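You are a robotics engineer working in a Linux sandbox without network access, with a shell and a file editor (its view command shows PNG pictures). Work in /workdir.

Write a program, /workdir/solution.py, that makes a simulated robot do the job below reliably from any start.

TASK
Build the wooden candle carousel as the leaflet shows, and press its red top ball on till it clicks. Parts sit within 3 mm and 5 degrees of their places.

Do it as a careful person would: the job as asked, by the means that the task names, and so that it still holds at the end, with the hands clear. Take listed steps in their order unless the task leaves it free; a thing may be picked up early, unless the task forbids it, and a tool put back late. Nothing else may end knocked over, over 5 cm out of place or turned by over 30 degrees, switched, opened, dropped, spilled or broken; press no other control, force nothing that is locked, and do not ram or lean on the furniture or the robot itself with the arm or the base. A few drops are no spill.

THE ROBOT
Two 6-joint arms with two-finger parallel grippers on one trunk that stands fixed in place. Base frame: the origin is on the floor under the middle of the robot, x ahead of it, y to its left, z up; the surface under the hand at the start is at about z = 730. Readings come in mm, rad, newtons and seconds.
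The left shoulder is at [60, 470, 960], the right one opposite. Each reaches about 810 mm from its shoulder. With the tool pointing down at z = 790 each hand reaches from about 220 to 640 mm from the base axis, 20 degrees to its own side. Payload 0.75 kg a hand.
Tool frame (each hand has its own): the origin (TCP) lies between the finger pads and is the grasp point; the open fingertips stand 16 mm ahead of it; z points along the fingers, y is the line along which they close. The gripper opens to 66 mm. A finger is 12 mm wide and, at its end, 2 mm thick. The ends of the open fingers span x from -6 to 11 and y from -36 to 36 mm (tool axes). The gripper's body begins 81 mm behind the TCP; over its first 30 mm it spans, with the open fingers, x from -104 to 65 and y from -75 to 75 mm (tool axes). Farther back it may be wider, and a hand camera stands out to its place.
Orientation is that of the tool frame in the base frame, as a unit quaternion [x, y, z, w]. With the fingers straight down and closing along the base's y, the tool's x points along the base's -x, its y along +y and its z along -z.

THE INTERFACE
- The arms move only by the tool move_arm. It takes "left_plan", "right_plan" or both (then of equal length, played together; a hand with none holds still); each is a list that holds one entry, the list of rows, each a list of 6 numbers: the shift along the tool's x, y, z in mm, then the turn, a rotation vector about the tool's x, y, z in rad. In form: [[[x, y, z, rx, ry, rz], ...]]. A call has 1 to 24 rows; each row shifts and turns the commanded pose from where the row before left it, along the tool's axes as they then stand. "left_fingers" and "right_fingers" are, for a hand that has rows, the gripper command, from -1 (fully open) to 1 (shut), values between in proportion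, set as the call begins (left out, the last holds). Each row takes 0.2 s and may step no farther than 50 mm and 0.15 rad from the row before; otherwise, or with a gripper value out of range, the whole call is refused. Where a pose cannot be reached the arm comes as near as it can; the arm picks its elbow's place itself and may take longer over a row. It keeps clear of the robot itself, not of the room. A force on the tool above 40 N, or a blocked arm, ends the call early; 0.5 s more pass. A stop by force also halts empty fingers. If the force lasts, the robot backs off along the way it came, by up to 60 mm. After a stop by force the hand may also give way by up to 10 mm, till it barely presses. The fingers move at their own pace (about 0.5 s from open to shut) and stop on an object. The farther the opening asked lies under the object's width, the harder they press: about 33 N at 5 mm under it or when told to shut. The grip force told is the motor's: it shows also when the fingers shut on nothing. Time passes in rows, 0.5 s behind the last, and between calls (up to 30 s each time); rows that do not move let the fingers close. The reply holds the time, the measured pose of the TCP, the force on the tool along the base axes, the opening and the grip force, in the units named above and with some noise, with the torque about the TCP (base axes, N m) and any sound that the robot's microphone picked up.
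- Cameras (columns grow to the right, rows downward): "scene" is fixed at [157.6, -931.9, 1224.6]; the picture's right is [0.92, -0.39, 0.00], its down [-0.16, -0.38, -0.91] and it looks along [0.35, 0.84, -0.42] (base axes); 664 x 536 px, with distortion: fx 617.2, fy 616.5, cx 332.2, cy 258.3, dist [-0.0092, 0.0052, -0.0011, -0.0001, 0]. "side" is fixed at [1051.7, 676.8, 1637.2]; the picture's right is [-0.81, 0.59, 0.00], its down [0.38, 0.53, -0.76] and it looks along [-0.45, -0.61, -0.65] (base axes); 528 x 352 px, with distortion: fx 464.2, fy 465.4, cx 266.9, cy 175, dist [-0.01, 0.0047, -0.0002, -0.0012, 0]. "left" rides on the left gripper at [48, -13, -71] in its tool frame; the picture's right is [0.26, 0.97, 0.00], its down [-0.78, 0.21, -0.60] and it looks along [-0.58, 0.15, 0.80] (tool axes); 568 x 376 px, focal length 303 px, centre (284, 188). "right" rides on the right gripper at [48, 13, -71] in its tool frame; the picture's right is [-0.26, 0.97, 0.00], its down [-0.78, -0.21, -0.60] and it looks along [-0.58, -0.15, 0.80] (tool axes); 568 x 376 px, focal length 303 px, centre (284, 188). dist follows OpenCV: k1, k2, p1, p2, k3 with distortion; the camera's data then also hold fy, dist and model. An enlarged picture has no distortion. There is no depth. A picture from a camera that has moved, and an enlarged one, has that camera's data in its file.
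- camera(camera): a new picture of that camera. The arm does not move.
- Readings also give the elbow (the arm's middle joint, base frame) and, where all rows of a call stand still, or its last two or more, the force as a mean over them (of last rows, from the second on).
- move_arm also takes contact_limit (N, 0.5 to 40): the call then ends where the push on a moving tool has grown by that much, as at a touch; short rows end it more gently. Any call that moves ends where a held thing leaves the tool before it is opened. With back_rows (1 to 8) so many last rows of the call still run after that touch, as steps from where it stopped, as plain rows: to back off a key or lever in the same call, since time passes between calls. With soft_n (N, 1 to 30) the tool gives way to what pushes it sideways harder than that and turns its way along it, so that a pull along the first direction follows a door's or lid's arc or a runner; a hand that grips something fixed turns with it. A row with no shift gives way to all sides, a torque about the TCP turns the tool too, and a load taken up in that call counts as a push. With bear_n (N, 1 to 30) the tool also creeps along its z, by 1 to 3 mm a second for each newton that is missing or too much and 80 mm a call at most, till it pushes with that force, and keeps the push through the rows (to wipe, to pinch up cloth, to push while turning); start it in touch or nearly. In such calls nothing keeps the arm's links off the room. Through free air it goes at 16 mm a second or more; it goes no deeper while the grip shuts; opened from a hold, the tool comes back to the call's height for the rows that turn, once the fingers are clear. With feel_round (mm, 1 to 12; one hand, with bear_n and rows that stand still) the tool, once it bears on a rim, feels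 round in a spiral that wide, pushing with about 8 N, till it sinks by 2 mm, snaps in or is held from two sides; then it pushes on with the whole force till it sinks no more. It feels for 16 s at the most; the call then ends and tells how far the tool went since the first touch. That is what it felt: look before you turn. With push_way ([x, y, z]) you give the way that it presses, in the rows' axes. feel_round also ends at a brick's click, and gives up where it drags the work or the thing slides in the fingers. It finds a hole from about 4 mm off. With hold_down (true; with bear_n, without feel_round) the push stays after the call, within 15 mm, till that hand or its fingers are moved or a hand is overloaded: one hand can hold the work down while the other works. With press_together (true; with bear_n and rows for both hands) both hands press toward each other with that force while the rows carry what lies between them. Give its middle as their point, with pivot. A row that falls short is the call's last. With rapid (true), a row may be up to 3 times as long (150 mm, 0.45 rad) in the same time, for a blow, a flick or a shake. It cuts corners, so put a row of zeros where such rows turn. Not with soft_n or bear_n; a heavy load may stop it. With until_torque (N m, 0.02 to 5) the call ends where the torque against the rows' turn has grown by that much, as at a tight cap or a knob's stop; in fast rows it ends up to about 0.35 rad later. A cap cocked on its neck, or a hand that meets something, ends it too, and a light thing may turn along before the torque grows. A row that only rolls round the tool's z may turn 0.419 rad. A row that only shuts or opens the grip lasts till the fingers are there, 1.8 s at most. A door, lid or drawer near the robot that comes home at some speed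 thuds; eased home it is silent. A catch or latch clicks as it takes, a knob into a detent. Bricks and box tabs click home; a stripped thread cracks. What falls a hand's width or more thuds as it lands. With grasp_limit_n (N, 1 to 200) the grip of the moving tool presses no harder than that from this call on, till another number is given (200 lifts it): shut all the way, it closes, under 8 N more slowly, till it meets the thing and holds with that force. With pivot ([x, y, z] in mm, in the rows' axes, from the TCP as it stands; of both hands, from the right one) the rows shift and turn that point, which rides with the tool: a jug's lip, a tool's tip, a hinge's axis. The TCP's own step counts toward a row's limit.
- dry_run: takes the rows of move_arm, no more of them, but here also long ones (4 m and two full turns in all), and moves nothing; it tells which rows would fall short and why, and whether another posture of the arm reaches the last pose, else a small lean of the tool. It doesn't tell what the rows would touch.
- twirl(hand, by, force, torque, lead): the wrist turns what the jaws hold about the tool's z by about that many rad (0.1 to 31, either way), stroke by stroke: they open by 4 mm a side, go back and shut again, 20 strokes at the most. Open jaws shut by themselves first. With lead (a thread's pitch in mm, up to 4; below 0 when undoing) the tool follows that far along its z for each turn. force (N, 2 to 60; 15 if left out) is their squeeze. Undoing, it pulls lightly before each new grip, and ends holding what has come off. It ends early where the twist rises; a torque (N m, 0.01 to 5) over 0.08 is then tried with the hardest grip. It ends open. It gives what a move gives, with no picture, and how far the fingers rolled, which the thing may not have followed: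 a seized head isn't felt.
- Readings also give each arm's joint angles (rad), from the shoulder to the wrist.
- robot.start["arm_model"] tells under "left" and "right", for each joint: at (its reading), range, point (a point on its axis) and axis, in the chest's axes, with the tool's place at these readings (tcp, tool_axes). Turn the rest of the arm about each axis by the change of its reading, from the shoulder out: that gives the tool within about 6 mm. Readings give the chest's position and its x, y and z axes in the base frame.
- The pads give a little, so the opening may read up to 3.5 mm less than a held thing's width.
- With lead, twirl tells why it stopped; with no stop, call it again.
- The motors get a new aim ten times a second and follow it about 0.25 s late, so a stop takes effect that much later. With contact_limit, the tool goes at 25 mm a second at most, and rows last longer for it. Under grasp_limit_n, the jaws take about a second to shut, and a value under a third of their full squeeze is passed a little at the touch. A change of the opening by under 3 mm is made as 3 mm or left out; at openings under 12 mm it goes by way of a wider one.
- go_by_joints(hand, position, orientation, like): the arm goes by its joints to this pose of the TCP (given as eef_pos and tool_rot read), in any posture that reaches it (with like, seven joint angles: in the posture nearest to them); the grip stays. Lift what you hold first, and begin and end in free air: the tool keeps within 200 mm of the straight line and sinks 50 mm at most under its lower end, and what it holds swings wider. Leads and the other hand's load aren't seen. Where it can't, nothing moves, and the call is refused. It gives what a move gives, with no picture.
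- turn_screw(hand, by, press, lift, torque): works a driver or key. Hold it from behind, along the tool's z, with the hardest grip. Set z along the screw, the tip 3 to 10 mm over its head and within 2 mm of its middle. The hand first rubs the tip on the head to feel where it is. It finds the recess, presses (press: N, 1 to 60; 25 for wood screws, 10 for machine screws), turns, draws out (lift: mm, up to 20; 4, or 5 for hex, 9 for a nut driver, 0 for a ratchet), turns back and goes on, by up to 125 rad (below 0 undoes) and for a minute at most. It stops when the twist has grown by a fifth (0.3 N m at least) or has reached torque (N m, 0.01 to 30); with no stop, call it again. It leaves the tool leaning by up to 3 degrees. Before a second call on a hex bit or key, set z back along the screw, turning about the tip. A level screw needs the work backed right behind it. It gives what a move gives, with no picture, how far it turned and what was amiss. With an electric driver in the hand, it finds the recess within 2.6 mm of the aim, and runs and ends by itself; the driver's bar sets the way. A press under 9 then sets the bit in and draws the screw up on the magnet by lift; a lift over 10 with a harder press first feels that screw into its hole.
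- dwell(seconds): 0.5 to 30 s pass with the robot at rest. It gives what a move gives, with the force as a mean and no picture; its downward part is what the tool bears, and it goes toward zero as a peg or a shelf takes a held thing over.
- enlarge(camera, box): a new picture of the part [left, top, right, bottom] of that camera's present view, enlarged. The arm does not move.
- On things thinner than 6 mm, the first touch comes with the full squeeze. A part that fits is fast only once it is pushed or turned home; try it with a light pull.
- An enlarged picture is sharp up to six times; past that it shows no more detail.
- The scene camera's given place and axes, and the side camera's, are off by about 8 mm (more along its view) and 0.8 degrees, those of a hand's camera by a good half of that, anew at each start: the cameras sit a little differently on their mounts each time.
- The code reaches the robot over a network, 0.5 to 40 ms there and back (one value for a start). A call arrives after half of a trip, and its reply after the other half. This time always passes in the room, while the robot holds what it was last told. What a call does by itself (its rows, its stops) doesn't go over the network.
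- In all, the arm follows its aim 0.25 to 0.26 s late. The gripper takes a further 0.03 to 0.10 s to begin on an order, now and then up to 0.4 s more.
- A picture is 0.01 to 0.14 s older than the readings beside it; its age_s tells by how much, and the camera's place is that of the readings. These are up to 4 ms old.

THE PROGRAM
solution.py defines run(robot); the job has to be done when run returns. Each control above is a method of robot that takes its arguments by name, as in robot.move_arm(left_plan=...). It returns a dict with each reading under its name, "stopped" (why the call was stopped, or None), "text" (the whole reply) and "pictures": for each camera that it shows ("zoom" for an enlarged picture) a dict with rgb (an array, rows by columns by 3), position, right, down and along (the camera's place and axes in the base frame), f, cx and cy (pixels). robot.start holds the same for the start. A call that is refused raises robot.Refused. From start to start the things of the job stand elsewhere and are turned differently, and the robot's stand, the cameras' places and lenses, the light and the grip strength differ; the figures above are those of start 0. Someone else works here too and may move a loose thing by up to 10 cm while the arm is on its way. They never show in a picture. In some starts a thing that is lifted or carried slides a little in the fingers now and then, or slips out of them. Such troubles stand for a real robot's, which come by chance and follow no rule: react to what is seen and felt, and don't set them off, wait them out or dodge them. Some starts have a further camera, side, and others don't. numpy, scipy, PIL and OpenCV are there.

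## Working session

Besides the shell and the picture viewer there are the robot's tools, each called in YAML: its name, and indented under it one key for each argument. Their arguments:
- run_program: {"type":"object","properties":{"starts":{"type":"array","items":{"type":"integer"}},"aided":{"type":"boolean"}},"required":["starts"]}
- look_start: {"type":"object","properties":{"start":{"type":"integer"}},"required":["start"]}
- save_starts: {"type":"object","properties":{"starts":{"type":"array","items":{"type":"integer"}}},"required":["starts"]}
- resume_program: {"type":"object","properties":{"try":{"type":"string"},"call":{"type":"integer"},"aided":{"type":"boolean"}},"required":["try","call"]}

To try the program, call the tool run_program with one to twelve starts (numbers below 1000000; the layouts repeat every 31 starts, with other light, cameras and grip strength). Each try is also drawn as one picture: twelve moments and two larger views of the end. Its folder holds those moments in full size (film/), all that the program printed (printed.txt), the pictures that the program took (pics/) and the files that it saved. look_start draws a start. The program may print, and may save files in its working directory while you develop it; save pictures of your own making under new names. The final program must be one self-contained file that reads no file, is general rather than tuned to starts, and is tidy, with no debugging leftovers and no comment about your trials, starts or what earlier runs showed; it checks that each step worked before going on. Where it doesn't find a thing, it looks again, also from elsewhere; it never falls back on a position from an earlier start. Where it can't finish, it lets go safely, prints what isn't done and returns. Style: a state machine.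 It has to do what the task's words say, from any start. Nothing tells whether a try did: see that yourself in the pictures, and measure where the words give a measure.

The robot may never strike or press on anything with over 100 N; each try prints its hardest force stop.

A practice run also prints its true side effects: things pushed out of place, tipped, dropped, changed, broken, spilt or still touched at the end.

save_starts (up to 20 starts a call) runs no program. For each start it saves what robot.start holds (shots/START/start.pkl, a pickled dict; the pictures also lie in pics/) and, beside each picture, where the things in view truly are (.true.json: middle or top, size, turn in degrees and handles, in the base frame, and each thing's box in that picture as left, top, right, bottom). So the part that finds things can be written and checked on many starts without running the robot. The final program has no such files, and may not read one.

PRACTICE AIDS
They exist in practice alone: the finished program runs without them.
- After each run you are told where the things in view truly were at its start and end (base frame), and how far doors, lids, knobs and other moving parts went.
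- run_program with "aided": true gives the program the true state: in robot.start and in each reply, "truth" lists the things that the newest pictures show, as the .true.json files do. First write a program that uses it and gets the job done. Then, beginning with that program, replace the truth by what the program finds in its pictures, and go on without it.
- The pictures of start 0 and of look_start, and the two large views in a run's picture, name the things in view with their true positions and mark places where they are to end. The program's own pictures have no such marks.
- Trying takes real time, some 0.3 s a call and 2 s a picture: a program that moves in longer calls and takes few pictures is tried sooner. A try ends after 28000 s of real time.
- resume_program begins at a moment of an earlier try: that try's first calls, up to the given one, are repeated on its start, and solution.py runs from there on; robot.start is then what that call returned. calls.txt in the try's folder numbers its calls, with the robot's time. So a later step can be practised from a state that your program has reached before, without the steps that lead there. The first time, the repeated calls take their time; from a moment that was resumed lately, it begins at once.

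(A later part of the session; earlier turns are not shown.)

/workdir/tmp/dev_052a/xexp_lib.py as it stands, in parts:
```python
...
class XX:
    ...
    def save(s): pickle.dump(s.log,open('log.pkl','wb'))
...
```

```bash
cd /workdir && grep -n "EV\|SETBACK\|stopped\|STOP" runs/055_start1001/log.txt | cut -c1-200 | head -50; ls runs/055_start1001 | head -20; ls runs/055_start1001/film
```

```text
107:[172 201s 280r] EV DROP tree [-131.0, 93.0, 74.0]
108:[174 204s 283r] SETBACK practice drop
162:[248 312s 408r] EV DROP tree [-121.0, 61.0, 91.0]
163:[250 314s 411r] SETBACK practice drop
278:[415 520s 669r] EV turned 60.0 [np.float64(47.415271462175085)]
375:[567 680s 904r] EV turned -34.1 [np.float64(0.21850898292360865)]
389:[586 717s 954r] EV DROP post [-42.0, -298.0, 115.0]
390:[588 720s 958r] SETBACK practice drop
calls.txt
ck0000_survey.pkl
ck0021_search.pkl
ck0076_choose.pkl
ck0076_fetch.pkl
ck0096_carry.pkl
ck0096_fit.pkl
ck0154_choose.pkl
ck0154_fetch.pkl
ck0169_carry.pkl
ck0169_fit.pkl
ck0174_recover.pkl
ck0177_search.pkl
ck0232_choose.pkl
ck0232_fetch.pkl
ck0246_carry.pkl
ck0246_fit.pkl
ck0250_recover.pkl
ck0253_search.pkl
ck0308_choose.pkl
00_0s.png
01_35s.png
02_62s.png
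03_116s.png
04_165s.png
05_212s.png
06_313s.png
07_413s.png
08_602s.png
09_826s.png
10_920s.png
11_1042s.png
```

```bash
cd /workdir && ./py -c "
from PIL import Image
import glob
fs=sorted(glob.glob('runs/055_start1001/film/*.png'))[8:12]
ims=[Image.open(f).convert('RGB') for f in fs]
w,h=ims[0].size
print(w,h)
m=Image.new('RGB',(2*w,2*h))
for i,im in enumerate(ims): m.paste(im,((i%2)*w,(i//2)*h))
m.save('tmp/m.png')
"
```

```text
640 400
```

View /workdir/tmp/m.png

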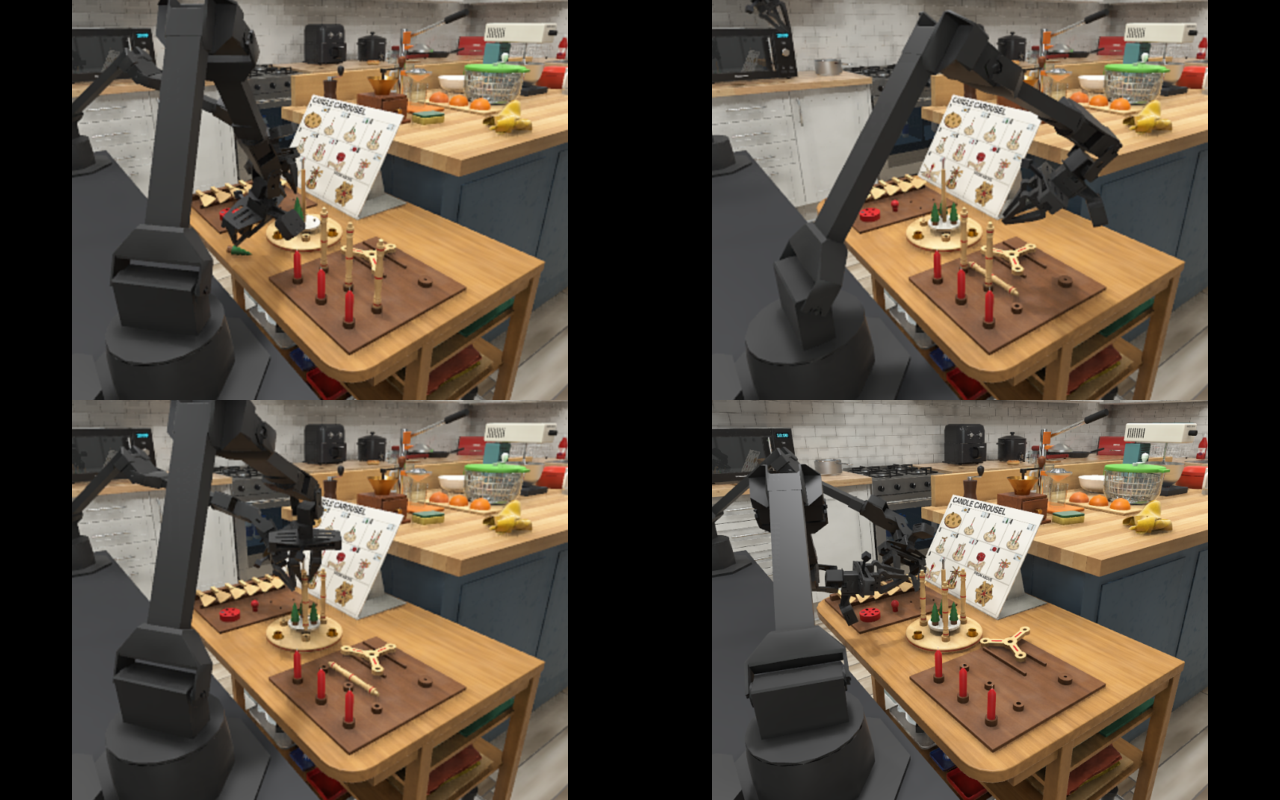

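```bash
cd /workdir && W=230 ./lg 055_start1001 793 40
```

```text
793 built [-0.3 -0.3 0.1 0.0 0.2 -0.2] True
793 ===== choose
793 plan post 10.95 right 88 0.0 [35.91 24.0 -0.0]
793 ===== fetch
795    crept 0 2.0
796    crept 1 0.31
805 at grasp [-0.6 0.2 -1.5 0.1 0.2 0.1]
806 width 13.0 of 14.1
808    crept 0 1.14
809    crept 1 0.69
812     locate right 0 0.19 1115.11 0.49
812     locate right 1 0.37 1150.55 3.55
812     locate right 4 0.56 1165.41 6.97
814 ===== carry
814 carry 0.33 0.33 None
814 ===== fit
819    crept 0 1.48
820    crept 1 0.25
823     locate right 0 0.67 1895.86 0.73
823     locate right 1 0.67 1895.88 0.67
823     locate right 4 0.66 1915.01 3.26
826   seen [3.3 -3.9 0.0 0.1 1.7 -0.1] 5.13 25.67 host tilt 0.0
828    crept 0 0.7
828   step 17.67 1.73 19.53
830    crept 0 0.17
830   step 12.6 0.31 12.61
831    crept 0 0.19
837   seen [-0.4 -0.1 -0.0 0.1 0.0 0.0] 0.36 12.92 host tilt 0.0
839    crept 0 0.34
839   step 6.1 0.54 7.35
841    crept 0 0.3
841   step 3.35 0.44 2.99
842    crept 0 0.11
848   seen [0.1 0.0 0.0 -0.1 -0.1 0.2] 0.14 3.09 host tilt 0.0
850    crept 0 0.43
850   step -0.91 0.13 -0.13
851    crept 0 0.13
857   seen [0.0 -0.3 0.0 -0.2 -0.1 0.1] 0.26 0.05 host tilt 0.0
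860    crept 0 0.71
865     locate right 0 0.7 3918.22 1.31
```

```bash
cd /workdir && cat tmp/sheet.py | head -30; ./py tmp/sheet.py 055_start1001 793-825
```

```text
import sys, glob, os, re
from PIL import Image, ImageDraw
run=sys.argv[1]
calls=[l.split() for l in open(f'runs/{run}/calls.txt')]
pc=[int(c[0]) for c in calls if c[3] in('enlarge','camera')]
files=sorted((f for f in glob.glob(f'runs/{run}/pics/*.png') if not os.path.basename(f).startswith('000_')),key=lambda f:int(os.path.basename(f).split('_')[0]))
assert len(pc)==len(files),(len(pc),len(files))
m=dict(zip(pc,files))
want=[]
for a in sys.argv[2:]:
    lo,_,hi=a.partition('-'); want+=[c for c in range(int(lo),int(hi or lo)+1) if c in m]
cols=int(os.environ.get('C',4)); W=int(os.environ.get('W',480)); H=W*2//3
M=Image.new('RGB',(cols*W,H*((len(want)+cols-1)//cols)))
for k,c in enumerate(want):
    im=Image.open(m[c]).convert('RGB').resize((W,H),Image.LANCZOS); ImageDraw.Draw(im).text((4,4),str(c),fill=(255,255,0)); M.paste(im,(W*(k%cols),H*(k//cols)))
M.save('tmp/m.png')
```

View /workdir/tmp/m.png

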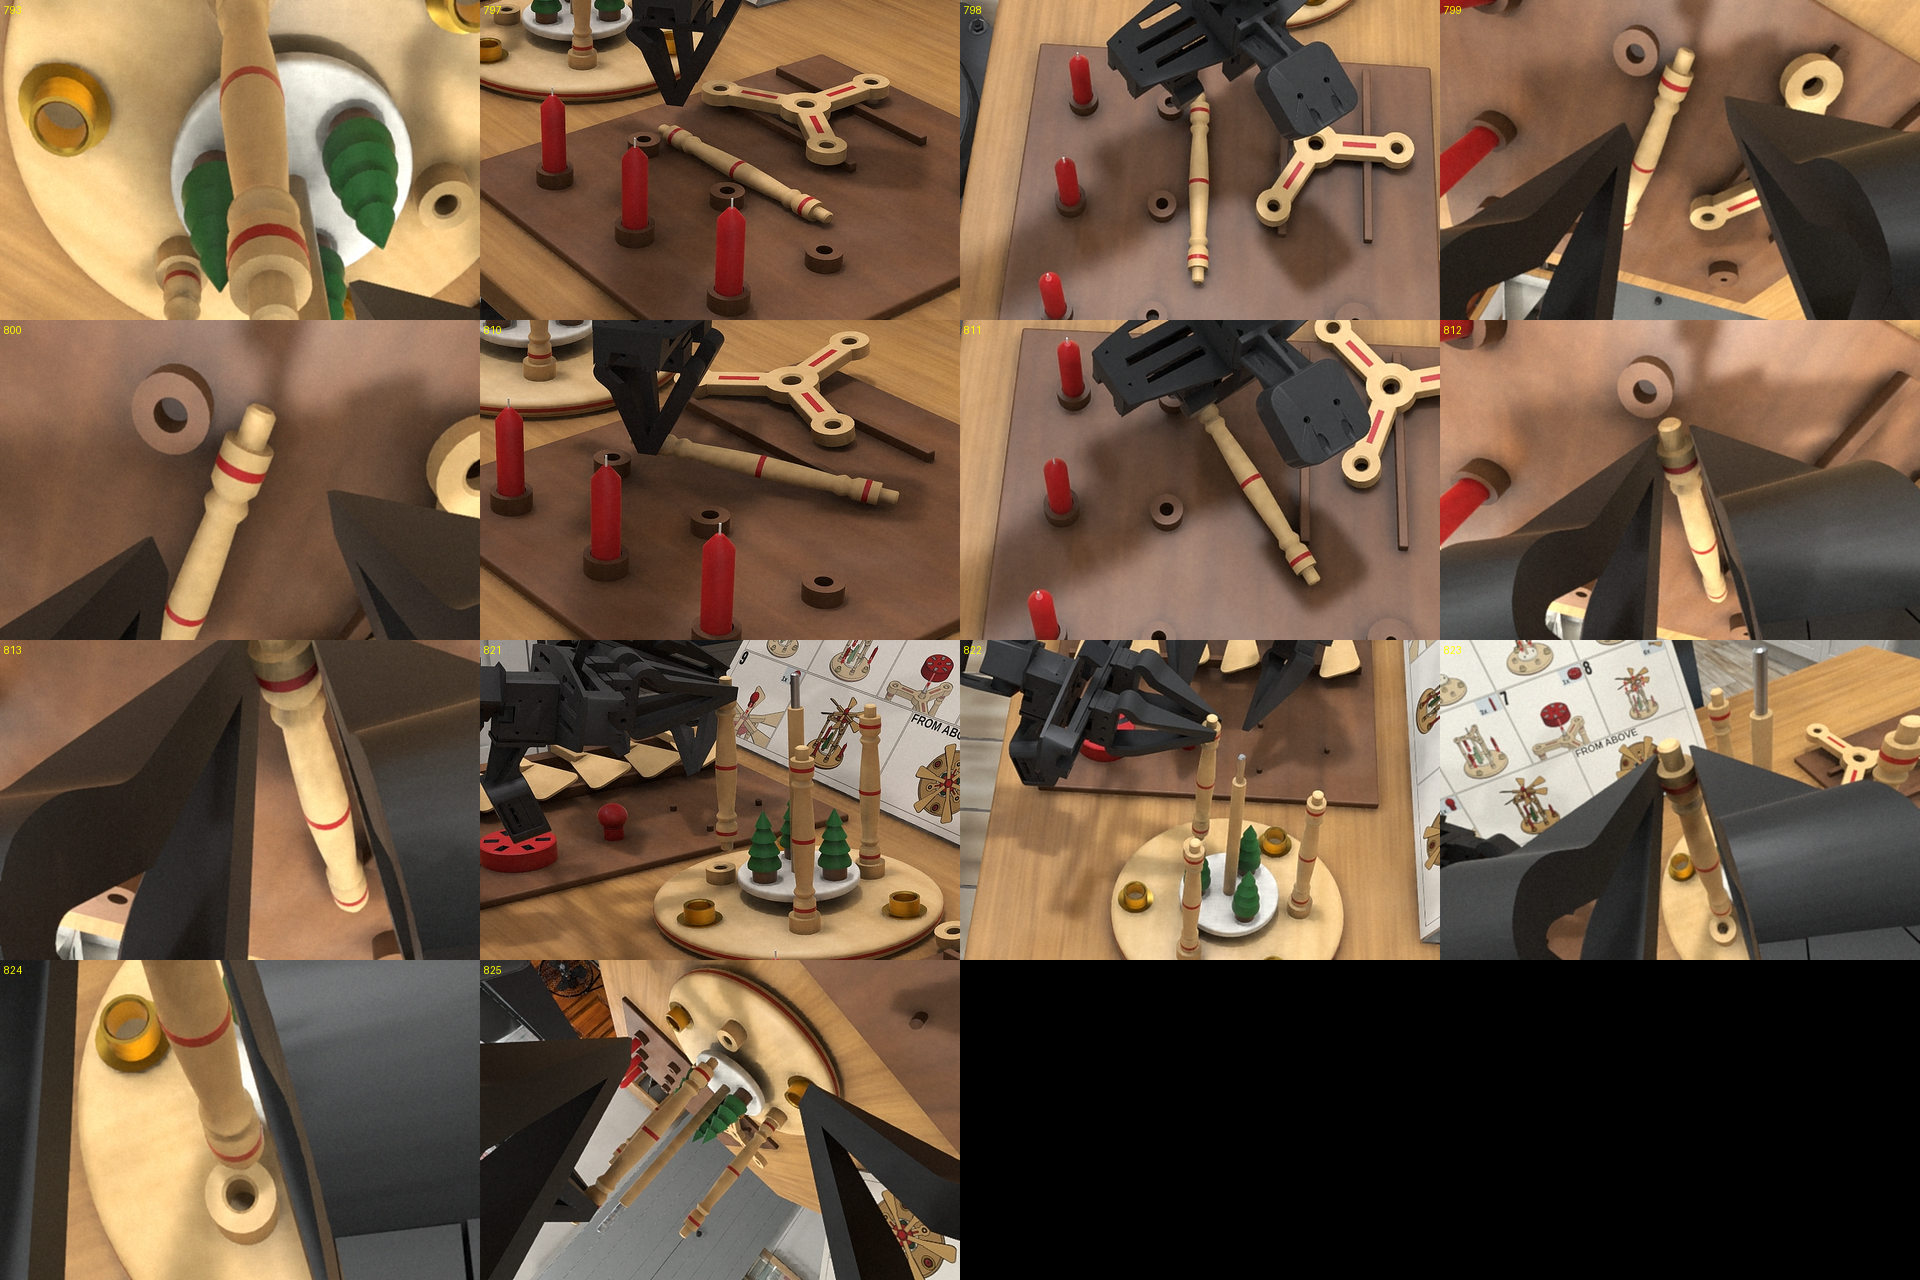

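```bash
cd /workdir && sed -n 150,275p dev/i_plan.py; cat dev/f_space.py
```

```text
def tumbling(room, kind, point):
    """Poses of a part that is turned any way, with its middle over a point and its lowest spot on the floor."""
    shape = SHAPES[kind]
    lowest = ((shape.skin - shape.middle) @ ORIENTATIONS[:, 2].T).min(0)
    return [pose(np.r_[point[:2], room.floor(point[None])] - np.outer(lowest, Z), ORIENTATIONS) @ pose(-shape.middle)]


def best_lay(room, hold):
    """The pose of the tool at which a held part is best let go, just over a free spot well within a tray.

    A part that cannot be laid as it would lie is set down in any other way."""
    part, turns, space = hold.part, GRASPS[hold.part.name].turns, Space(room, hold.arm, mind_other_arm=False)
    inside = np.column_stack(grid(np.arange(-110, 111, 20), np.arange(-90, 91, 20), [0]))
    spots = np.vstack([apply(room.furniture[tray].T, inside) for tray in TRAYS])
    for ways in (lying, tumbling):
        poses = np.vstack([shifted(way, fall * Z) for spot in spots for way in ways(room, part.name, spot) for fall in (1.5, 5)])
        poses = np.random.default_rng(0).permutation(poses)[:min(6000, 100000 // len(turns))]
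        points = apply(poses, part.shape.skin[::6])
        gap = np.minimum(space.cloud.query(points, distance_upper_bound=40)[0].min(1), 40)
        heights = points[..., 2] - TABLE - TRAY_TOP
        overhang = (room.floor(points.reshape(-1, 3), -15) != TABLE + TRAY_TOP).reshape(heights.shape).mean(1)
        awkward = 30 / gap + 2 * (1 - poses[:, 2, 2]) + heights.mean(1) / 12 + heights.min(1) / 8 + 8 * overhang
        awkward += np.linalg.norm(points.mean(1) - room.base.p, axis=1) / 300
        free = gap > 5
        tools, awkward = (poses[free, None] @ turns @ hold.T).reshape(-1, 4, 4), np.repeat(awkward[free], len(turns))
        guess = hold.arm.strain(hold.arm.solve(tools)) + awkward
        order = np.argsort(guess)[:np.isfinite(guess).sum()]
        for k in range(0, len(order), 2000):
            some = order[k:k + 2000]
            cost = work_cost(space, tools[some], hold.width, LIFT) + awkward[some]
            if np.isfinite(cost).any():
                return tools[some[np.argmin(cost)]]
    raise Setback(f"no room to lay the {part.name} down")


class Hold:
    """One hand's grasp on a part."""

    def __init__(self, arm, part, i, k, skew=np.eye(4), play=PLAY):
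        grasps = GRASPS[part.name]
        self.arm, self.part, self.index = arm, part, i
        self.T, self.width, self.pad = grasps.turns[k] @ grasps.T[i] @ skew, grasps.width[i], grasps.pad[i]
        self.opened = min(self.width + play, OPEN)

    @property
    def tool(self):
        return self.part.T @ self.T


class Planner:
    """Chooses hands, grasps and places for one kind of part, as the room stands."""

    def __init__(self, room, kind, may_turn=False):
        self.room, self.kind, self.grasps = room, kind, GRASPS[kind]
        self.places = [place for place in room.open_places() if place.kind == kind]
        self.spaces = {arm: Space(room, arm, [a.held for a in room.arms], False) for arm in room.arms}
        self.offers = {}
        host, angles = room.built(self.places[0].host)[0], np.zeros(1)
        if may_turn and kind in ("tree", "vane"):
            angles = np.arange(-180, 180, ROTORS[host.name] / DEG / 2).round() * DEG
        costs = {arm: [] for arm in room.arms}
        for angle in angles:
            room.spin(host, angle)
            extra = angle and TURNING_COST * (0.7 + abs(angle) / 3 + abs(wrap(angle / ROTORS[host.name], 1)))
            for arm in room.arms:
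                costs[arm].append(self.seat_costs(arm, self.grasps.T, self.grasps.width).min(2) + extra)
            room.spin(host, -angle)
        which = list(range(len(self.places)))
        if host is room.base:                          # the hardest place goes first, while its neighbours are still out of the way
            which = [np.argmax(np.min(list(costs.values()), (0, 1, 2)))]
        self.places, costs = [self.places[k] for k in which], {arm: np.array(costs[arm])[..., which].min(2) for arm in room.arms}
        # For each hand and grasp: the cost of building the part in, and the rotor's turn that this needs.
        self.final = {arm: np.min(costs[arm], 0) + self.grasps.fitting_cost for arm in room.arms}
        self.angle = {arm: np.take(angles, np.argmin(costs[arm], 0)) for arm in room.arms}

    def seat_costs(self, arm, grasps, widths):
        """For each grasp, place and turn, the cost of building the part in."""
        seats = np.array([self.room.upright_seat(place) for place in self.places])
        space = Space(self.room, arm, [a.held for a in self.room.arms], False)
        tools = seats[:, None] @ self.grasps.turns @ grasps[:, None, None]
        return work_cost(space, tools, widths[:, None, None], self.places[0].depth + HOVER)

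    def best_seat(self, arm):
        """For the part in this hand: the cost, the place, and the part's turn in it."""
        costs = self.seat_costs(arm, inv(arm.grip)[None], np.array([arm.hold.width]))[0]
        j, k = np.unravel_index(np.argmin(costs), costs.shape)
        return costs[j, k], self.places[j], self.grasps.turns[k]

    def makeshifts(self, part):
        """The ways to take a part, the cheapest first, and its axis about which the fingers may come askew."""
        if self.kind == "vane":
            ways, axis = RACKED_PICKS if self.room.racked(part) else VANE_PICKS, X
        else:
            ways, axis = FALLEN_PICKS if abs(part.up[2]) < 0.6 and not LOOKS[self.kind][2] else PLAIN_PICKS, part.T[2, :3]
        return sorted({(cost, play, side * lean, short) for cost, play, lean, short in ways for side in (-1, 1)}), axis

    def picks(self, arm, part, spurned):
        """For each grasp, the cost of taking a part by it, and the hold. Where room or reach is short,
        the fingers open less, go less deep, or come askew and straighten the part as they shut."""
        grasps, space, best = self.grasps, Space(self.room, arm, [part], False), {}
        square = grasps.turns @ grasps.T[:, None]
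        pads = (square @ pose(grasps.pad)[:, None])[..., :3, 3]
        ways, axis = self.makeshifts(part)
        for extra, play, lean, short in ways:
            if sum(cost < 3 + extra for cost, _ in best.values()) >= 12:
                continue
            skews = inv(square) @ nudged(square @ pose(-short * Z), np.r_[0, 0, 0, lean * DEG * axis], pads)
            tools = part.T @ square @ skews
            costs = extra + work_cost(Space(self.room, arm, [], False) if lean else space, tools, grasps.width[:, None], LIFT, play)
            costs[TIP - grasps.pad[:, 2] < 2 * short] = np.inf
            for tool in spurned:
                costs += 3 * (abs(tools - tool) * [1, 1, 1, 0.04] < 0.3).all((-1, -2))
            some = np.flatnonzero(np.isfinite(costs).any(1))
            turns = costs[some].argmin(1)
            for i, k, cost in zip(some, turns, costs[some, turns] + 4 * hemmed_in(space, tools[some, turns])):
                if cost < best.get(i, (np.inf,))[0]:
                    best[i] = cost, Hold(arm, part, i, k, skews[i, k], play)
        return best.values()

    def best_pick(self, parts, spurned=()):
        """The cheapest way to get one of the parts to a place: its cost, the first hold, and the rotor's turn."""
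        best, starts, detour = (np.inf, None, 0), {}, DETOUR_COST + np.min(list(self.final.values()))
        for part in parts:
            for arm in self.room.arms:
                for cost, hold in self.picks(arm, part, spurned):
                    i = hold.index


# ---------------------------------------------------------------- free space

REST = np.array([0.0, -0.55, 1.65, 0.0, 1.5, 0.0])
ROBOT_STAND = np.column_stack(grid(np.arange(0, 161, 20), np.arange(-600, 601, 20), [790, 835]))
# Far from the fingertips the hand's place is less sure, so a gap there counts for less.
SURENESS = 1 / (1 + np.r_[np.linalg.norm(HAND_SPHERES[:, :3] - TIP * Z, axis=1), [250] * (len(RADII) - len(HAND_SPHERES))] / 100)


class Space:
    """The room as it stands, for one arm to move in."""

    def __init__(self, room, arm, without=(), mind_other_arm=True):
        self.room, self.arm = room, arm
        other = room.other(arm)
        bodies = [b for b in room.bodies() if b is not arm.held and b not in without]
        self.cloud = cKDTree(np.vstack([apply(b.T, b.shape.skin) for b in bodies] + [ROBOT_STAND]))
        self.spheres = other.spheres() if mind_other_arm else np.c_[other.points(REST, OPEN), RADII]

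    def gaps(self, points, radii):
        """How far spheres lie from the things, the table and the other arm."""
        flat, radii = points.reshape(-1, 3), np.broadcast_to(radii, points.shape[:-1]).ravel()
        gap = np.minimum(self.cloud.query(flat, distance_upper_bound=90)[0], flat[:, 2] + 1 - self.room.floor(flat, radii))
        near = cdist(flat, self.spheres[-16:, :3]).min(1) < 260
        if near.any():
            gap[near] = np.minimum(gap[near], (cdist(flat[near], self.spheres[:, :3]) - self.spheres[:, 3]).min(1))
        return (gap - radii).reshape(points.shape[:-1])

    def clearance(self, q, width, load=None):
        """The least gap (mm) round the arm, and round the points of a load in its tool's frame, in each posture."""
        points = self.arm.points(q, width)
        gap = (self.gaps(points, RADII) * SURENESS).min(-1)
        bracket, forearm = points[..., len(HAND_SPHERES) - 14:len(HAND_SPHERES) - 4, None, :], points[..., None, -9:-5, :]
        gap = np.minimum(gap, np.linalg.norm(bracket - forearm, axis=-1).min((-1, -2)) - 48)
        if load is not None:
            gap = np.minimum(gap, self.gaps(apply(self.arm.touch_up @ self.arm.model(q, self.arm.errors), load), 2.0).min(-1))
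        return gap

    def route(self, goal, width, margin, widening):
        """Postures that lead from the arm's present one to the goal with a margin (mm), or None.

        From an end that is tighter than the margin, the gap has to widen at least at the given rate."""
        arm = self.arm
        load = None if arm.held is None else apply(arm.grip, arm.held.shape.skin[::4])
        nodes = [arm.q, goal, REST]
        for q in (arm.q, goal, (arm.q + goal) / 2):
            T = arm.model(q, arm.errors)
            nodes += [q + lift * np.array([0, -1, bend, 0, 0, 0]) for lift in (0.15, 0.35, 0.6) for bend in (0, 1)]
            nodes += [arm.solve(shifted(T, d)) for d in (50 * Z, 110 * Z, -60 * T[:3, 2], 60 * (Z - T[:3, 2]))]
        nodes = np.array(nodes[:2] + [q for q in nodes[2:] if np.isfinite(arm.strain(q))])
        gaps = self.clearance(nodes, width, load)
        keep = (gaps > margin) | (np.arange(len(nodes)) < 2)
        nodes, needs = nodes[keep], np.minimum(gaps[keep] - 1.0, margin)
        places = arm.model(nodes, arm.errors)[:, :3, 3]
        lengths = np.maximum(cdist(places, places), 300 * cdist(nodes, nodes, "chebyshev")) + 25
        clear = set()
        while True:
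            total, previous = dijkstra(lengths, indices=0, return_predecessors=True)
            if np.isinf(total[1]):
                return None
            chain_back = [1]
            while chain_back[-1]:
                chain_back.append(previous[chain_back[-1]])
            for a, b in zip(chain_back[1:], chain_back):
                share, gain = np.linspace(0, 1, int(lengths[a, b] / 10)), widening * lengths[a, b]
                need = np.minimum(np.minimum(needs[a] + share * gain, needs[b] + (1 - share) * gain), margin)
                if (a, b) not in clear and np.any(self.clearance(nodes[a] + np.outer(share, nodes[b] - nodes[a]), width, load) < need):
                    lengths[a, b] = lengths[b, a] = np.inf
                    break
                clear.add((a, b))
            else:
                stops = nodes[chain_back[::-1]]
                return np.vstack([np.linspace(a, b, 12)[1:] for a, b in zip(stops, stops[1:])])
```

run_program:
  starts: [124,47,51,63,65,70]

```text
start 124: the program ran to its end; ended at 2124 s after 1924 calls; force stops 0; side effects: none; picture: runs/056_start124/film.png
truly, at the start (base frame, mm): carousel base middle [535.0, -150.0, 744.0], turned -90.0 degrees; carousel turntable middle [607.0, -468.0, 829.0], turned -90.0 degrees; little fir tree middle [560.0, 57.0, 767.0], turned -90.0 degrees; turned post middle [471.0, -314.0, 811.0], turned -90.0 degrees; small red candle middle [406.0, -314.0, 773.0], turned -90.0 degrees; little fir tree middle [560.0, 2.0, 767.0], turned -90.0 degrees; turned post middle [472.0, -394.0, 811.0], turned -90.0 degrees; small red candle middle [407.0, -394.0, 773.0], turned -90.0 degrees; little fir tree middle [663.0, 241.0, 759.0], turned -114.0 degrees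; turned post middle [472.0, -474.0, 811.0], turned -90.0 degrees; small red candle middle [407.0, -474.0, 773.0], turned -90.0 degrees; three-armed top frame middle [593.0, -341.0, 751.0], turned -90.0 degrees; vane hub middle [388.0, 18.0, 747.0], turned 85.0 degrees; wooden vane middle [354.0, 141.0, 738.0], turned -96.0 degrees; wooden vane middle [446.0, 161.0, 756.0], turned -90.0 degrees; wooden vane middle [492.0, 161.0, 756.0], turned -90.0 degrees
truly, at the end (base frame, mm): carousel base middle [536.0, -150.0, 744.0], turned -90.0 degrees; carousel turntable middle [536.0, -150.0, 838.0], turned -90.0 degrees; little fir tree middle [549.0, -172.0, 795.0], turned -30.0 degrees; turned post middle [507.0, -100.0, 820.0], turned 119.0 degrees; small red candle middle [573.0, -84.0, 781.0], turned 116.0 degrees; little fir tree middle [510.0, -150.0, 795.0], turned -116.0 degrees; turned post middle [507.0, -200.0, 820.0], turned -121.0 degrees; small red candle middle [462.0, -150.0, 781.0], turned 80.0 degrees; little fir tree middle [549.0, -127.0, 795.0], turned -171.0 degrees; turned post middle [594.0, -150.0, 820.0], turned -91.0 degrees; small red candle middle [574.0, -214.0, 781.0], turned -134.0 degrees; three-armed top frame middle [551.0, -150.0, 888.0], turned -89.0 degrees; vane hub middle [536.0, -150.0, 911.0], turned -152.0 degrees; wooden vane middle [538.0, -85.0, 920.0], turned 88.0 degrees; wooden vane middle [593.0, -119.0, 920.0], turned 28.0 degrees; wooden vane middle [534.0, -215.0, 920.0], turned -92.0 degrees
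The carousel is built, and its top ball has clicked on.

start 47: the program ran to its end; ended at 2110 s after 1808 calls; force stops 0; side effects: none; picture: runs/056_start47/film.png
truly, at the start (base frame, mm): carousel base middle [435.0, -50.0, 744.0], turned -90.0 degrees; carousel turntable middle [567.0, -378.0, 828.0], turned -114.0 degrees; little fir tree middle [455.0, 342.0, 759.0], turned -55.0 degrees; turned post middle [371.0, -225.0, 811.0], turned -88.0 degrees; small red candle middle [306.0, -226.0, 773.0], turned -88.0 degrees; little fir tree middle [473.0, 97.0, 767.0], turned -91.0 degrees; turned post middle [373.0, -305.0, 811.0], turned -88.0 degrees; small red candle middle [308.0, -306.0, 773.0], turned -88.0 degrees; little fir tree middle [534.0, 124.0, 767.0], turned -91.0 degrees; turned post middle [375.0, -384.0, 811.0], turned -88.0 degrees; small red candle middle [310.0, -386.0, 773.0], turned -88.0 degrees; three-armed top frame middle [493.0, -249.0, 751.0], turned -88.0 degrees; vane hub middle [272.0, 109.0, 746.0], turned -127.0 degrees; wooden vane middle [316.0, 258.0, 756.0], turned -91.0 degrees; wooden vane middle [362.0, 257.0, 756.0], turned -91.0 degrees; wooden vane middle [408.0, 256.0, 756.0], turned -91.0 degrees
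truly, at the end (base frame, mm): carousel base middle [435.0, -49.0, 744.0], turned -90.0 degrees; carousel turntable middle [434.0, -50.0, 838.0], turned 150.0 degrees; little fir tree middle [408.0, -50.0, 795.0], turned 36.0 degrees; turned post middle [406.0, 1.0, 820.0], turned 89.0 degrees; small red candle middle [472.0, 15.0, 781.0], turned -135.0 degrees; little fir tree middle [447.0, -27.0, 795.0], turned 133.0 degrees; turned post middle [405.0, -99.0, 820.0], turned -123.0 degrees; small red candle middle [472.0, -115.0, 781.0], turned 173.0 degrees; little fir tree middle [447.0, -72.0, 795.0], turned 14.0 degrees; turned post middle [492.0, -50.0, 821.0], turned -122.0 degrees; small red candle middle [359.0, -49.0, 781.0], turned 75.0 degrees; three-armed top frame middle [449.0, -49.0, 888.0], turned -90.0 degrees; vane hub middle [435.0, -50.0, 911.0], turned -93.0 degrees; wooden vane middle [489.0, -84.0, 920.0], turned -33.0 degrees; wooden vane middle [380.0, -15.0, 920.0], turned 147.0 degrees; wooden vane middle [492.0, -20.0, 920.0], turned 27.0 degrees
The carousel is built, and its top ball has clicked on.

start 51: the program ran to its end; ended at 1286 s after 1022 calls; force stops 3, the hardest at 40 N; side effects: none; picture: runs/056_start51/film.png
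truly, at the start (base frame, mm): carousel base middle [485.0, -150.0, 744.0], turned -90.0 degrees; carousel turntable middle [662.0, -425.0, 820.0], turned -101.0 degrees; little fir tree middle [516.0, 56.0, 767.0], turned -91.0 degrees; turned post middle [420.0, -322.0, 811.0], turned -90.0 degrees; small red candle middle [355.0, -322.0, 773.0], turned -90.0 degrees; little fir tree middle [332.0, 50.0, 767.0], turned 153.0 degrees; turned post middle [420.0, -402.0, 811.0], turned -90.0 degrees; small red candle middle [355.0, -402.0, 773.0], turned -90.0 degrees; little fir tree middle [576.0, 28.0, 767.0], turned -91.0 degrees; turned post middle [420.0, -482.0, 811.0], turned -90.0 degrees; small red candle middle [355.0, -482.0, 773.0], turned -90.0 degrees; three-armed top frame middle [542.0, -350.0, 751.0], turned -90.0 degrees; vane hub middle [332.0, -8.0, 747.0], turned -102.0 degrees; wooden vane middle [310.0, 136.0, 738.0], turned -97.0 degrees; wooden vane middle [404.0, 161.0, 756.0], turned -91.0 degrees; wooden vane middle [450.0, 160.0, 756.0], turned -91.0 degrees
truly, at the end (base frame, mm): carousel base middle [485.0, -150.0, 744.0], turned -90.0 degrees; carousel turntable middle [485.0, -150.0, 838.0], turned 30.0 degrees; little fir tree middle [498.0, -173.0, 795.0], turned 2.0 degrees; turned post middle [456.0, -100.0, 820.0], turned 88.0 degrees; small red candle middle [357.0, -322.0, 773.0], turned -90.0 degrees; little fir tree middle [498.0, -128.0, 795.0], turned -58.0 degrees; turned post middle [456.0, -200.0, 820.0], turned -120.0 degrees; small red candle middle [456.0, -42.0, 742.0], turned -42.0 degrees; little fir tree middle [459.0, -151.0, 795.0], turned -136.0 degrees; turned post middle [543.0, -150.0, 820.0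], turned -91.0 degrees; small red candle middle [334.0, -67.0, 737.0], turned 151.0 degrees; three-armed top frame middle [499.0, -151.0, 888.0], turned -90.0 degrees; vane hub middle [332.0, -8.0, 747.0], turned -102.0 degrees; wooden vane middle [310.0, 136.0, 738.0], turned -98.0 degrees; wooden vane middle [404.0, 160.0, 756.0], turned -91.0 degrees; wooden vane middle [450.0, 160.0, 756.0], turned -91.0 degrees
Stopped, as the left hand missed the candle. Not done: a candle, a candle, a candle, a hub, a vane, a vane, a vane, a vane, a vane, a vane, a ball, the ball's click

start 63: the program ran to its end; ended at 2180 s after 1826 calls; force stops 0; side effects: none; picture: runs/056_start63/film.png
truly, at the start (base frame, mm): carousel base middle [435.0, -150.0, 744.0], turned -90.0 degrees; carousel turntable middle [505.0, -477.0, 829.0], turned -90.0 degrees; little fir tree middle [460.0, 57.0, 767.0], turned -90.0 degrees; turned post middle [370.0, -322.0, 811.0], turned -90.0 degrees; small red candle middle [305.0, -322.0, 773.0], turned -90.0 degrees; little fir tree middle [460.0, 2.0, 767.0], turned -90.0 degrees; turned post middle [370.0, -402.0, 811.0], turned -90.0 degrees; small red candle middle [305.0, -402.0, 773.0], turned -90.0 degrees; little fir tree middle [562.0, 15.0, 767.0], turned -106.0 degrees; turned post middle [370.0, -482.0, 811.0], turned -90.0 degrees; small red candle middle [305.0, -482.0, 773.0], turned -90.0 degrees; three-armed top frame middle [492.0, -350.0, 751.0], turned -90.0 degrees; vane hub middle [286.0, -17.0, 747.0], turned -20.0 degrees; wooden vane middle [300.0, 160.0, 756.0], turned -90.0 degrees; wooden vane middle [346.0, 160.0, 756.0], turned -90.0 degrees; wooden vane middle [392.0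, 160.0, 756.0], turned -90.0 degrees
truly, at the end (base frame, mm): carousel base middle [437.0, -149.0, 744.0], turned -91.0 degrees; carousel turntable middle [437.0, -149.0, 838.0], turned -91.0 degrees; little fir tree middle [411.0, -148.0, 795.0], turned -120.0 degrees; turned post middle [408.0, -98.0, 820.0], turned 178.0 degrees; small red candle middle [475.0, -84.0, 781.0], turned -47.0 degrees; little fir tree middle [449.0, -171.0, 795.0], turned 13.0 degrees; turned post middle [407.0, -199.0, 820.0], turned -121.0 degrees; small red candle middle [362.0, -149.0, 781.0], turned 54.0 degrees; little fir tree middle [450.0, -126.0, 795.0], turned -163.0 degrees; turned post middle [495.0, -149.0, 820.0], turned -92.0 degrees; small red candle middle [473.0, -214.0, 781.0], turned -115.0 degrees; three-armed top frame middle [451.0, -149.0, 888.0], turned -91.0 degrees; vane hub middle [436.0, -149.0, 911.0], turned 150.0 degrees; wooden vane middle [380.0, -181.0, 920.0], turned -150.0 degrees; wooden vane middle [436.0, -84.0, 920.0], turned 90.0 degrees; wooden vane middle [492.0, -116.0, 920.0], turned 30.0 degrees
The carousel is built, and its top ball has clicked on.

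start 65: the program ran to its end; ended at 2036 s after 1836 calls; force stops 0; side effects: none; picture: runs/056_start65/film.png
truly, at the start (base frame, mm): carousel base middle [485.0, 0.0, 744.0], turned -90.0 degrees; carousel turntable middle [555.0, -327.0, 829.0], turned -90.0 degrees; little fir tree middle [510.0, 207.0, 767.0], turned -90.0 degrees; turned post middle [420.0, -172.0, 811.0], turned -90.0 degrees; small red candle middle [355.0, -172.0, 773.0], turned -90.0 degrees; little fir tree middle [304.0, 161.0, 759.0], turned -178.0 degrees; turned post middle [420.0, -252.0, 811.0], turned -90.0 degrees; small red candle middle [355.0, -252.0, 773.0], turned -90.0 degrees; little fir tree middle [641.0, 178.0, 750.0], turned 151.0 degrees; turned post middle [420.0, -332.0, 811.0], turned -90.0 degrees; small red candle middle [355.0, -332.0, 773.0], turned -90.0 degrees; three-armed top frame middle [542.0, -200.0, 751.0], turned -90.0 degrees; vane hub middle [370.0, 180.0, 747.0], turned -90.0 degrees; wooden vane middle [350.0, 311.0, 756.0], turned -90.0 degrees; wooden vane middle [396.0, 311.0, 756.0], turned -90.0 degrees; wooden vane middle [442.0, 311.0, 756.0], turned -90.0 degrees
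truly, at the end (base frame, mm): carousel base middle [488.0, 0.0, 744.0], turned -91.0 degrees; carousel turntable middle [488.0, 0.0, 838.0], turned -91.0 degrees; little fir tree middle [501.0, 22.0, 795.0], turned 117.0 degrees; turned post middle [459.0, 51.0, 820.0], turned 149.0 degrees; small red candle middle [527.0, 64.0, 781.0], turned -137.0 degrees; little fir tree middle [500.0, -22.0, 795.0], turned -120.0 degrees; turned post middle [458.0, -50.0, 820.0], turned -122.0 degrees; small red candle middle [412.0, 1.0, 781.0], turned 58.0 degrees; little fir tree middle [462.0, 1.0, 795.0], turned 132.0 degrees; turned post middle [546.0, -1.0, 820.0], turned -120.0 degrees; small red candle middle [524.0, -65.0, 781.0], turned -136.0 degrees; three-armed top frame middle [502.0, 0.0, 888.0], turned -91.0 degrees; vane hub middle [488.0, 0.0, 911.0], turned -91.0 degrees; wooden vane middle [432.0, 34.0, 920.0], turned 149.0 degrees; wooden vane middle [431.0, -31.0, 920.0], turned -151.0 degrees; wooden vane middle [544.0, 32.0, 920.0], turned 29.0 degrees
The carousel is built, and its top ball has clicked on.

start 70: the program ran to its end; ended at 2131 s after 1929 calls; force stops 0; side effects: none; picture: runs/056_start70/film.png
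truly, at the start (base frame, mm): carousel base middle [485.0, 0.0, 744.0], turned -90.0 degrees; carousel turntable middle [555.0, -327.0, 829.0], turned -90.0 degrees; little fir tree middle [510.0, 207.0, 767.0], turned -90.0 degrees; turned post middle [420.0, -172.0, 811.0], turned -90.0 degrees; small red candle middle [355.0, -172.0, 773.0], turned -90.0 degrees; little fir tree middle [510.0, 152.0, 767.0], turned -90.0 degrees; turned post middle [420.0, -252.0, 811.0], turned -90.0 degrees; small red candle middle [355.0, -252.0, 773.0], turned -90.0 degrees; little fir tree middle [611.0, 142.0, 767.0], turned 170.0 degrees; turned post middle [420.0, -332.0, 811.0], turned -90.0 degrees; small red candle middle [355.0, -332.0, 773.0], turned -90.0 degrees; three-armed top frame middle [542.0, -200.0, 751.0], turned -90.0 degrees; vane hub middle [309.0, 198.0, 746.0], turned 60.0 degrees; wooden vane middle [350.0, 310.0, 756.0], turned -90.0 degrees; wooden vane middle [396.0, 310.0, 756.0], turned -90.0 degrees; wooden vane middle [442.0, 310.0, 756.0], turned -90.0 degrees
truly, at the end (base frame, mm): carousel base middle [485.0, 0.0, 744.0], turned -90.0 degrees; carousel turntable middle [485.0, 0.0, 838.0], turned -90.0 degrees; little fir tree middle [498.0, -22.0, 795.0], turned 13.0 degrees; turned post middle [456.0, 50.0, 820.0], turned 149.0 degrees; small red candle middle [522.0, 65.0, 781.0], turned -144.0 degrees; little fir tree middle [498.0, 23.0, 795.0], turned 137.0 degrees; turned post middle [456.0, -50.0, 820.0], turned -120.0 degrees; small red candle middle [410.0, 0.0, 781.0], turned 53.0 degrees; little fir tree middle [459.0, 0.0, 795.0], turned 148.0 degrees; turned post middle [543.0, 0.0, 821.0], turned -120.0 degrees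; small red candle middle [523.0, -65.0, 781.0], turned -138.0 degrees; three-armed top frame middle [500.0, 1.0, 888.0], turned -90.0 degrees; vane hub middle [485.0, 0.0, 911.0], turned 29.0 degrees; wooden vane middle [430.0, 34.0, 920.0], turned 149.0 degrees; wooden vane middle [487.0, 65.0, 920.0], turned 89.0 degrees; wooden vane middle [541.0, -33.0, 920.0], turned -31.0 degrees
The carousel is built, and its top ball has clicked on.
```

```bash
cd /workdir; grep -n -i "stop" runs/056_start51/calls.txt | head; sed -n 1,3p runs/056_start51/calls.txt | cut -c1-200; ls runs/056_start51; ls runs/056_start51/pics | wc -l
```

```text
1 0.1 s camera
2 1.4 s move_arm
3 1.4 s camera
calls.txt
film
film.png
pics
printed.txt
solution.py
930
```

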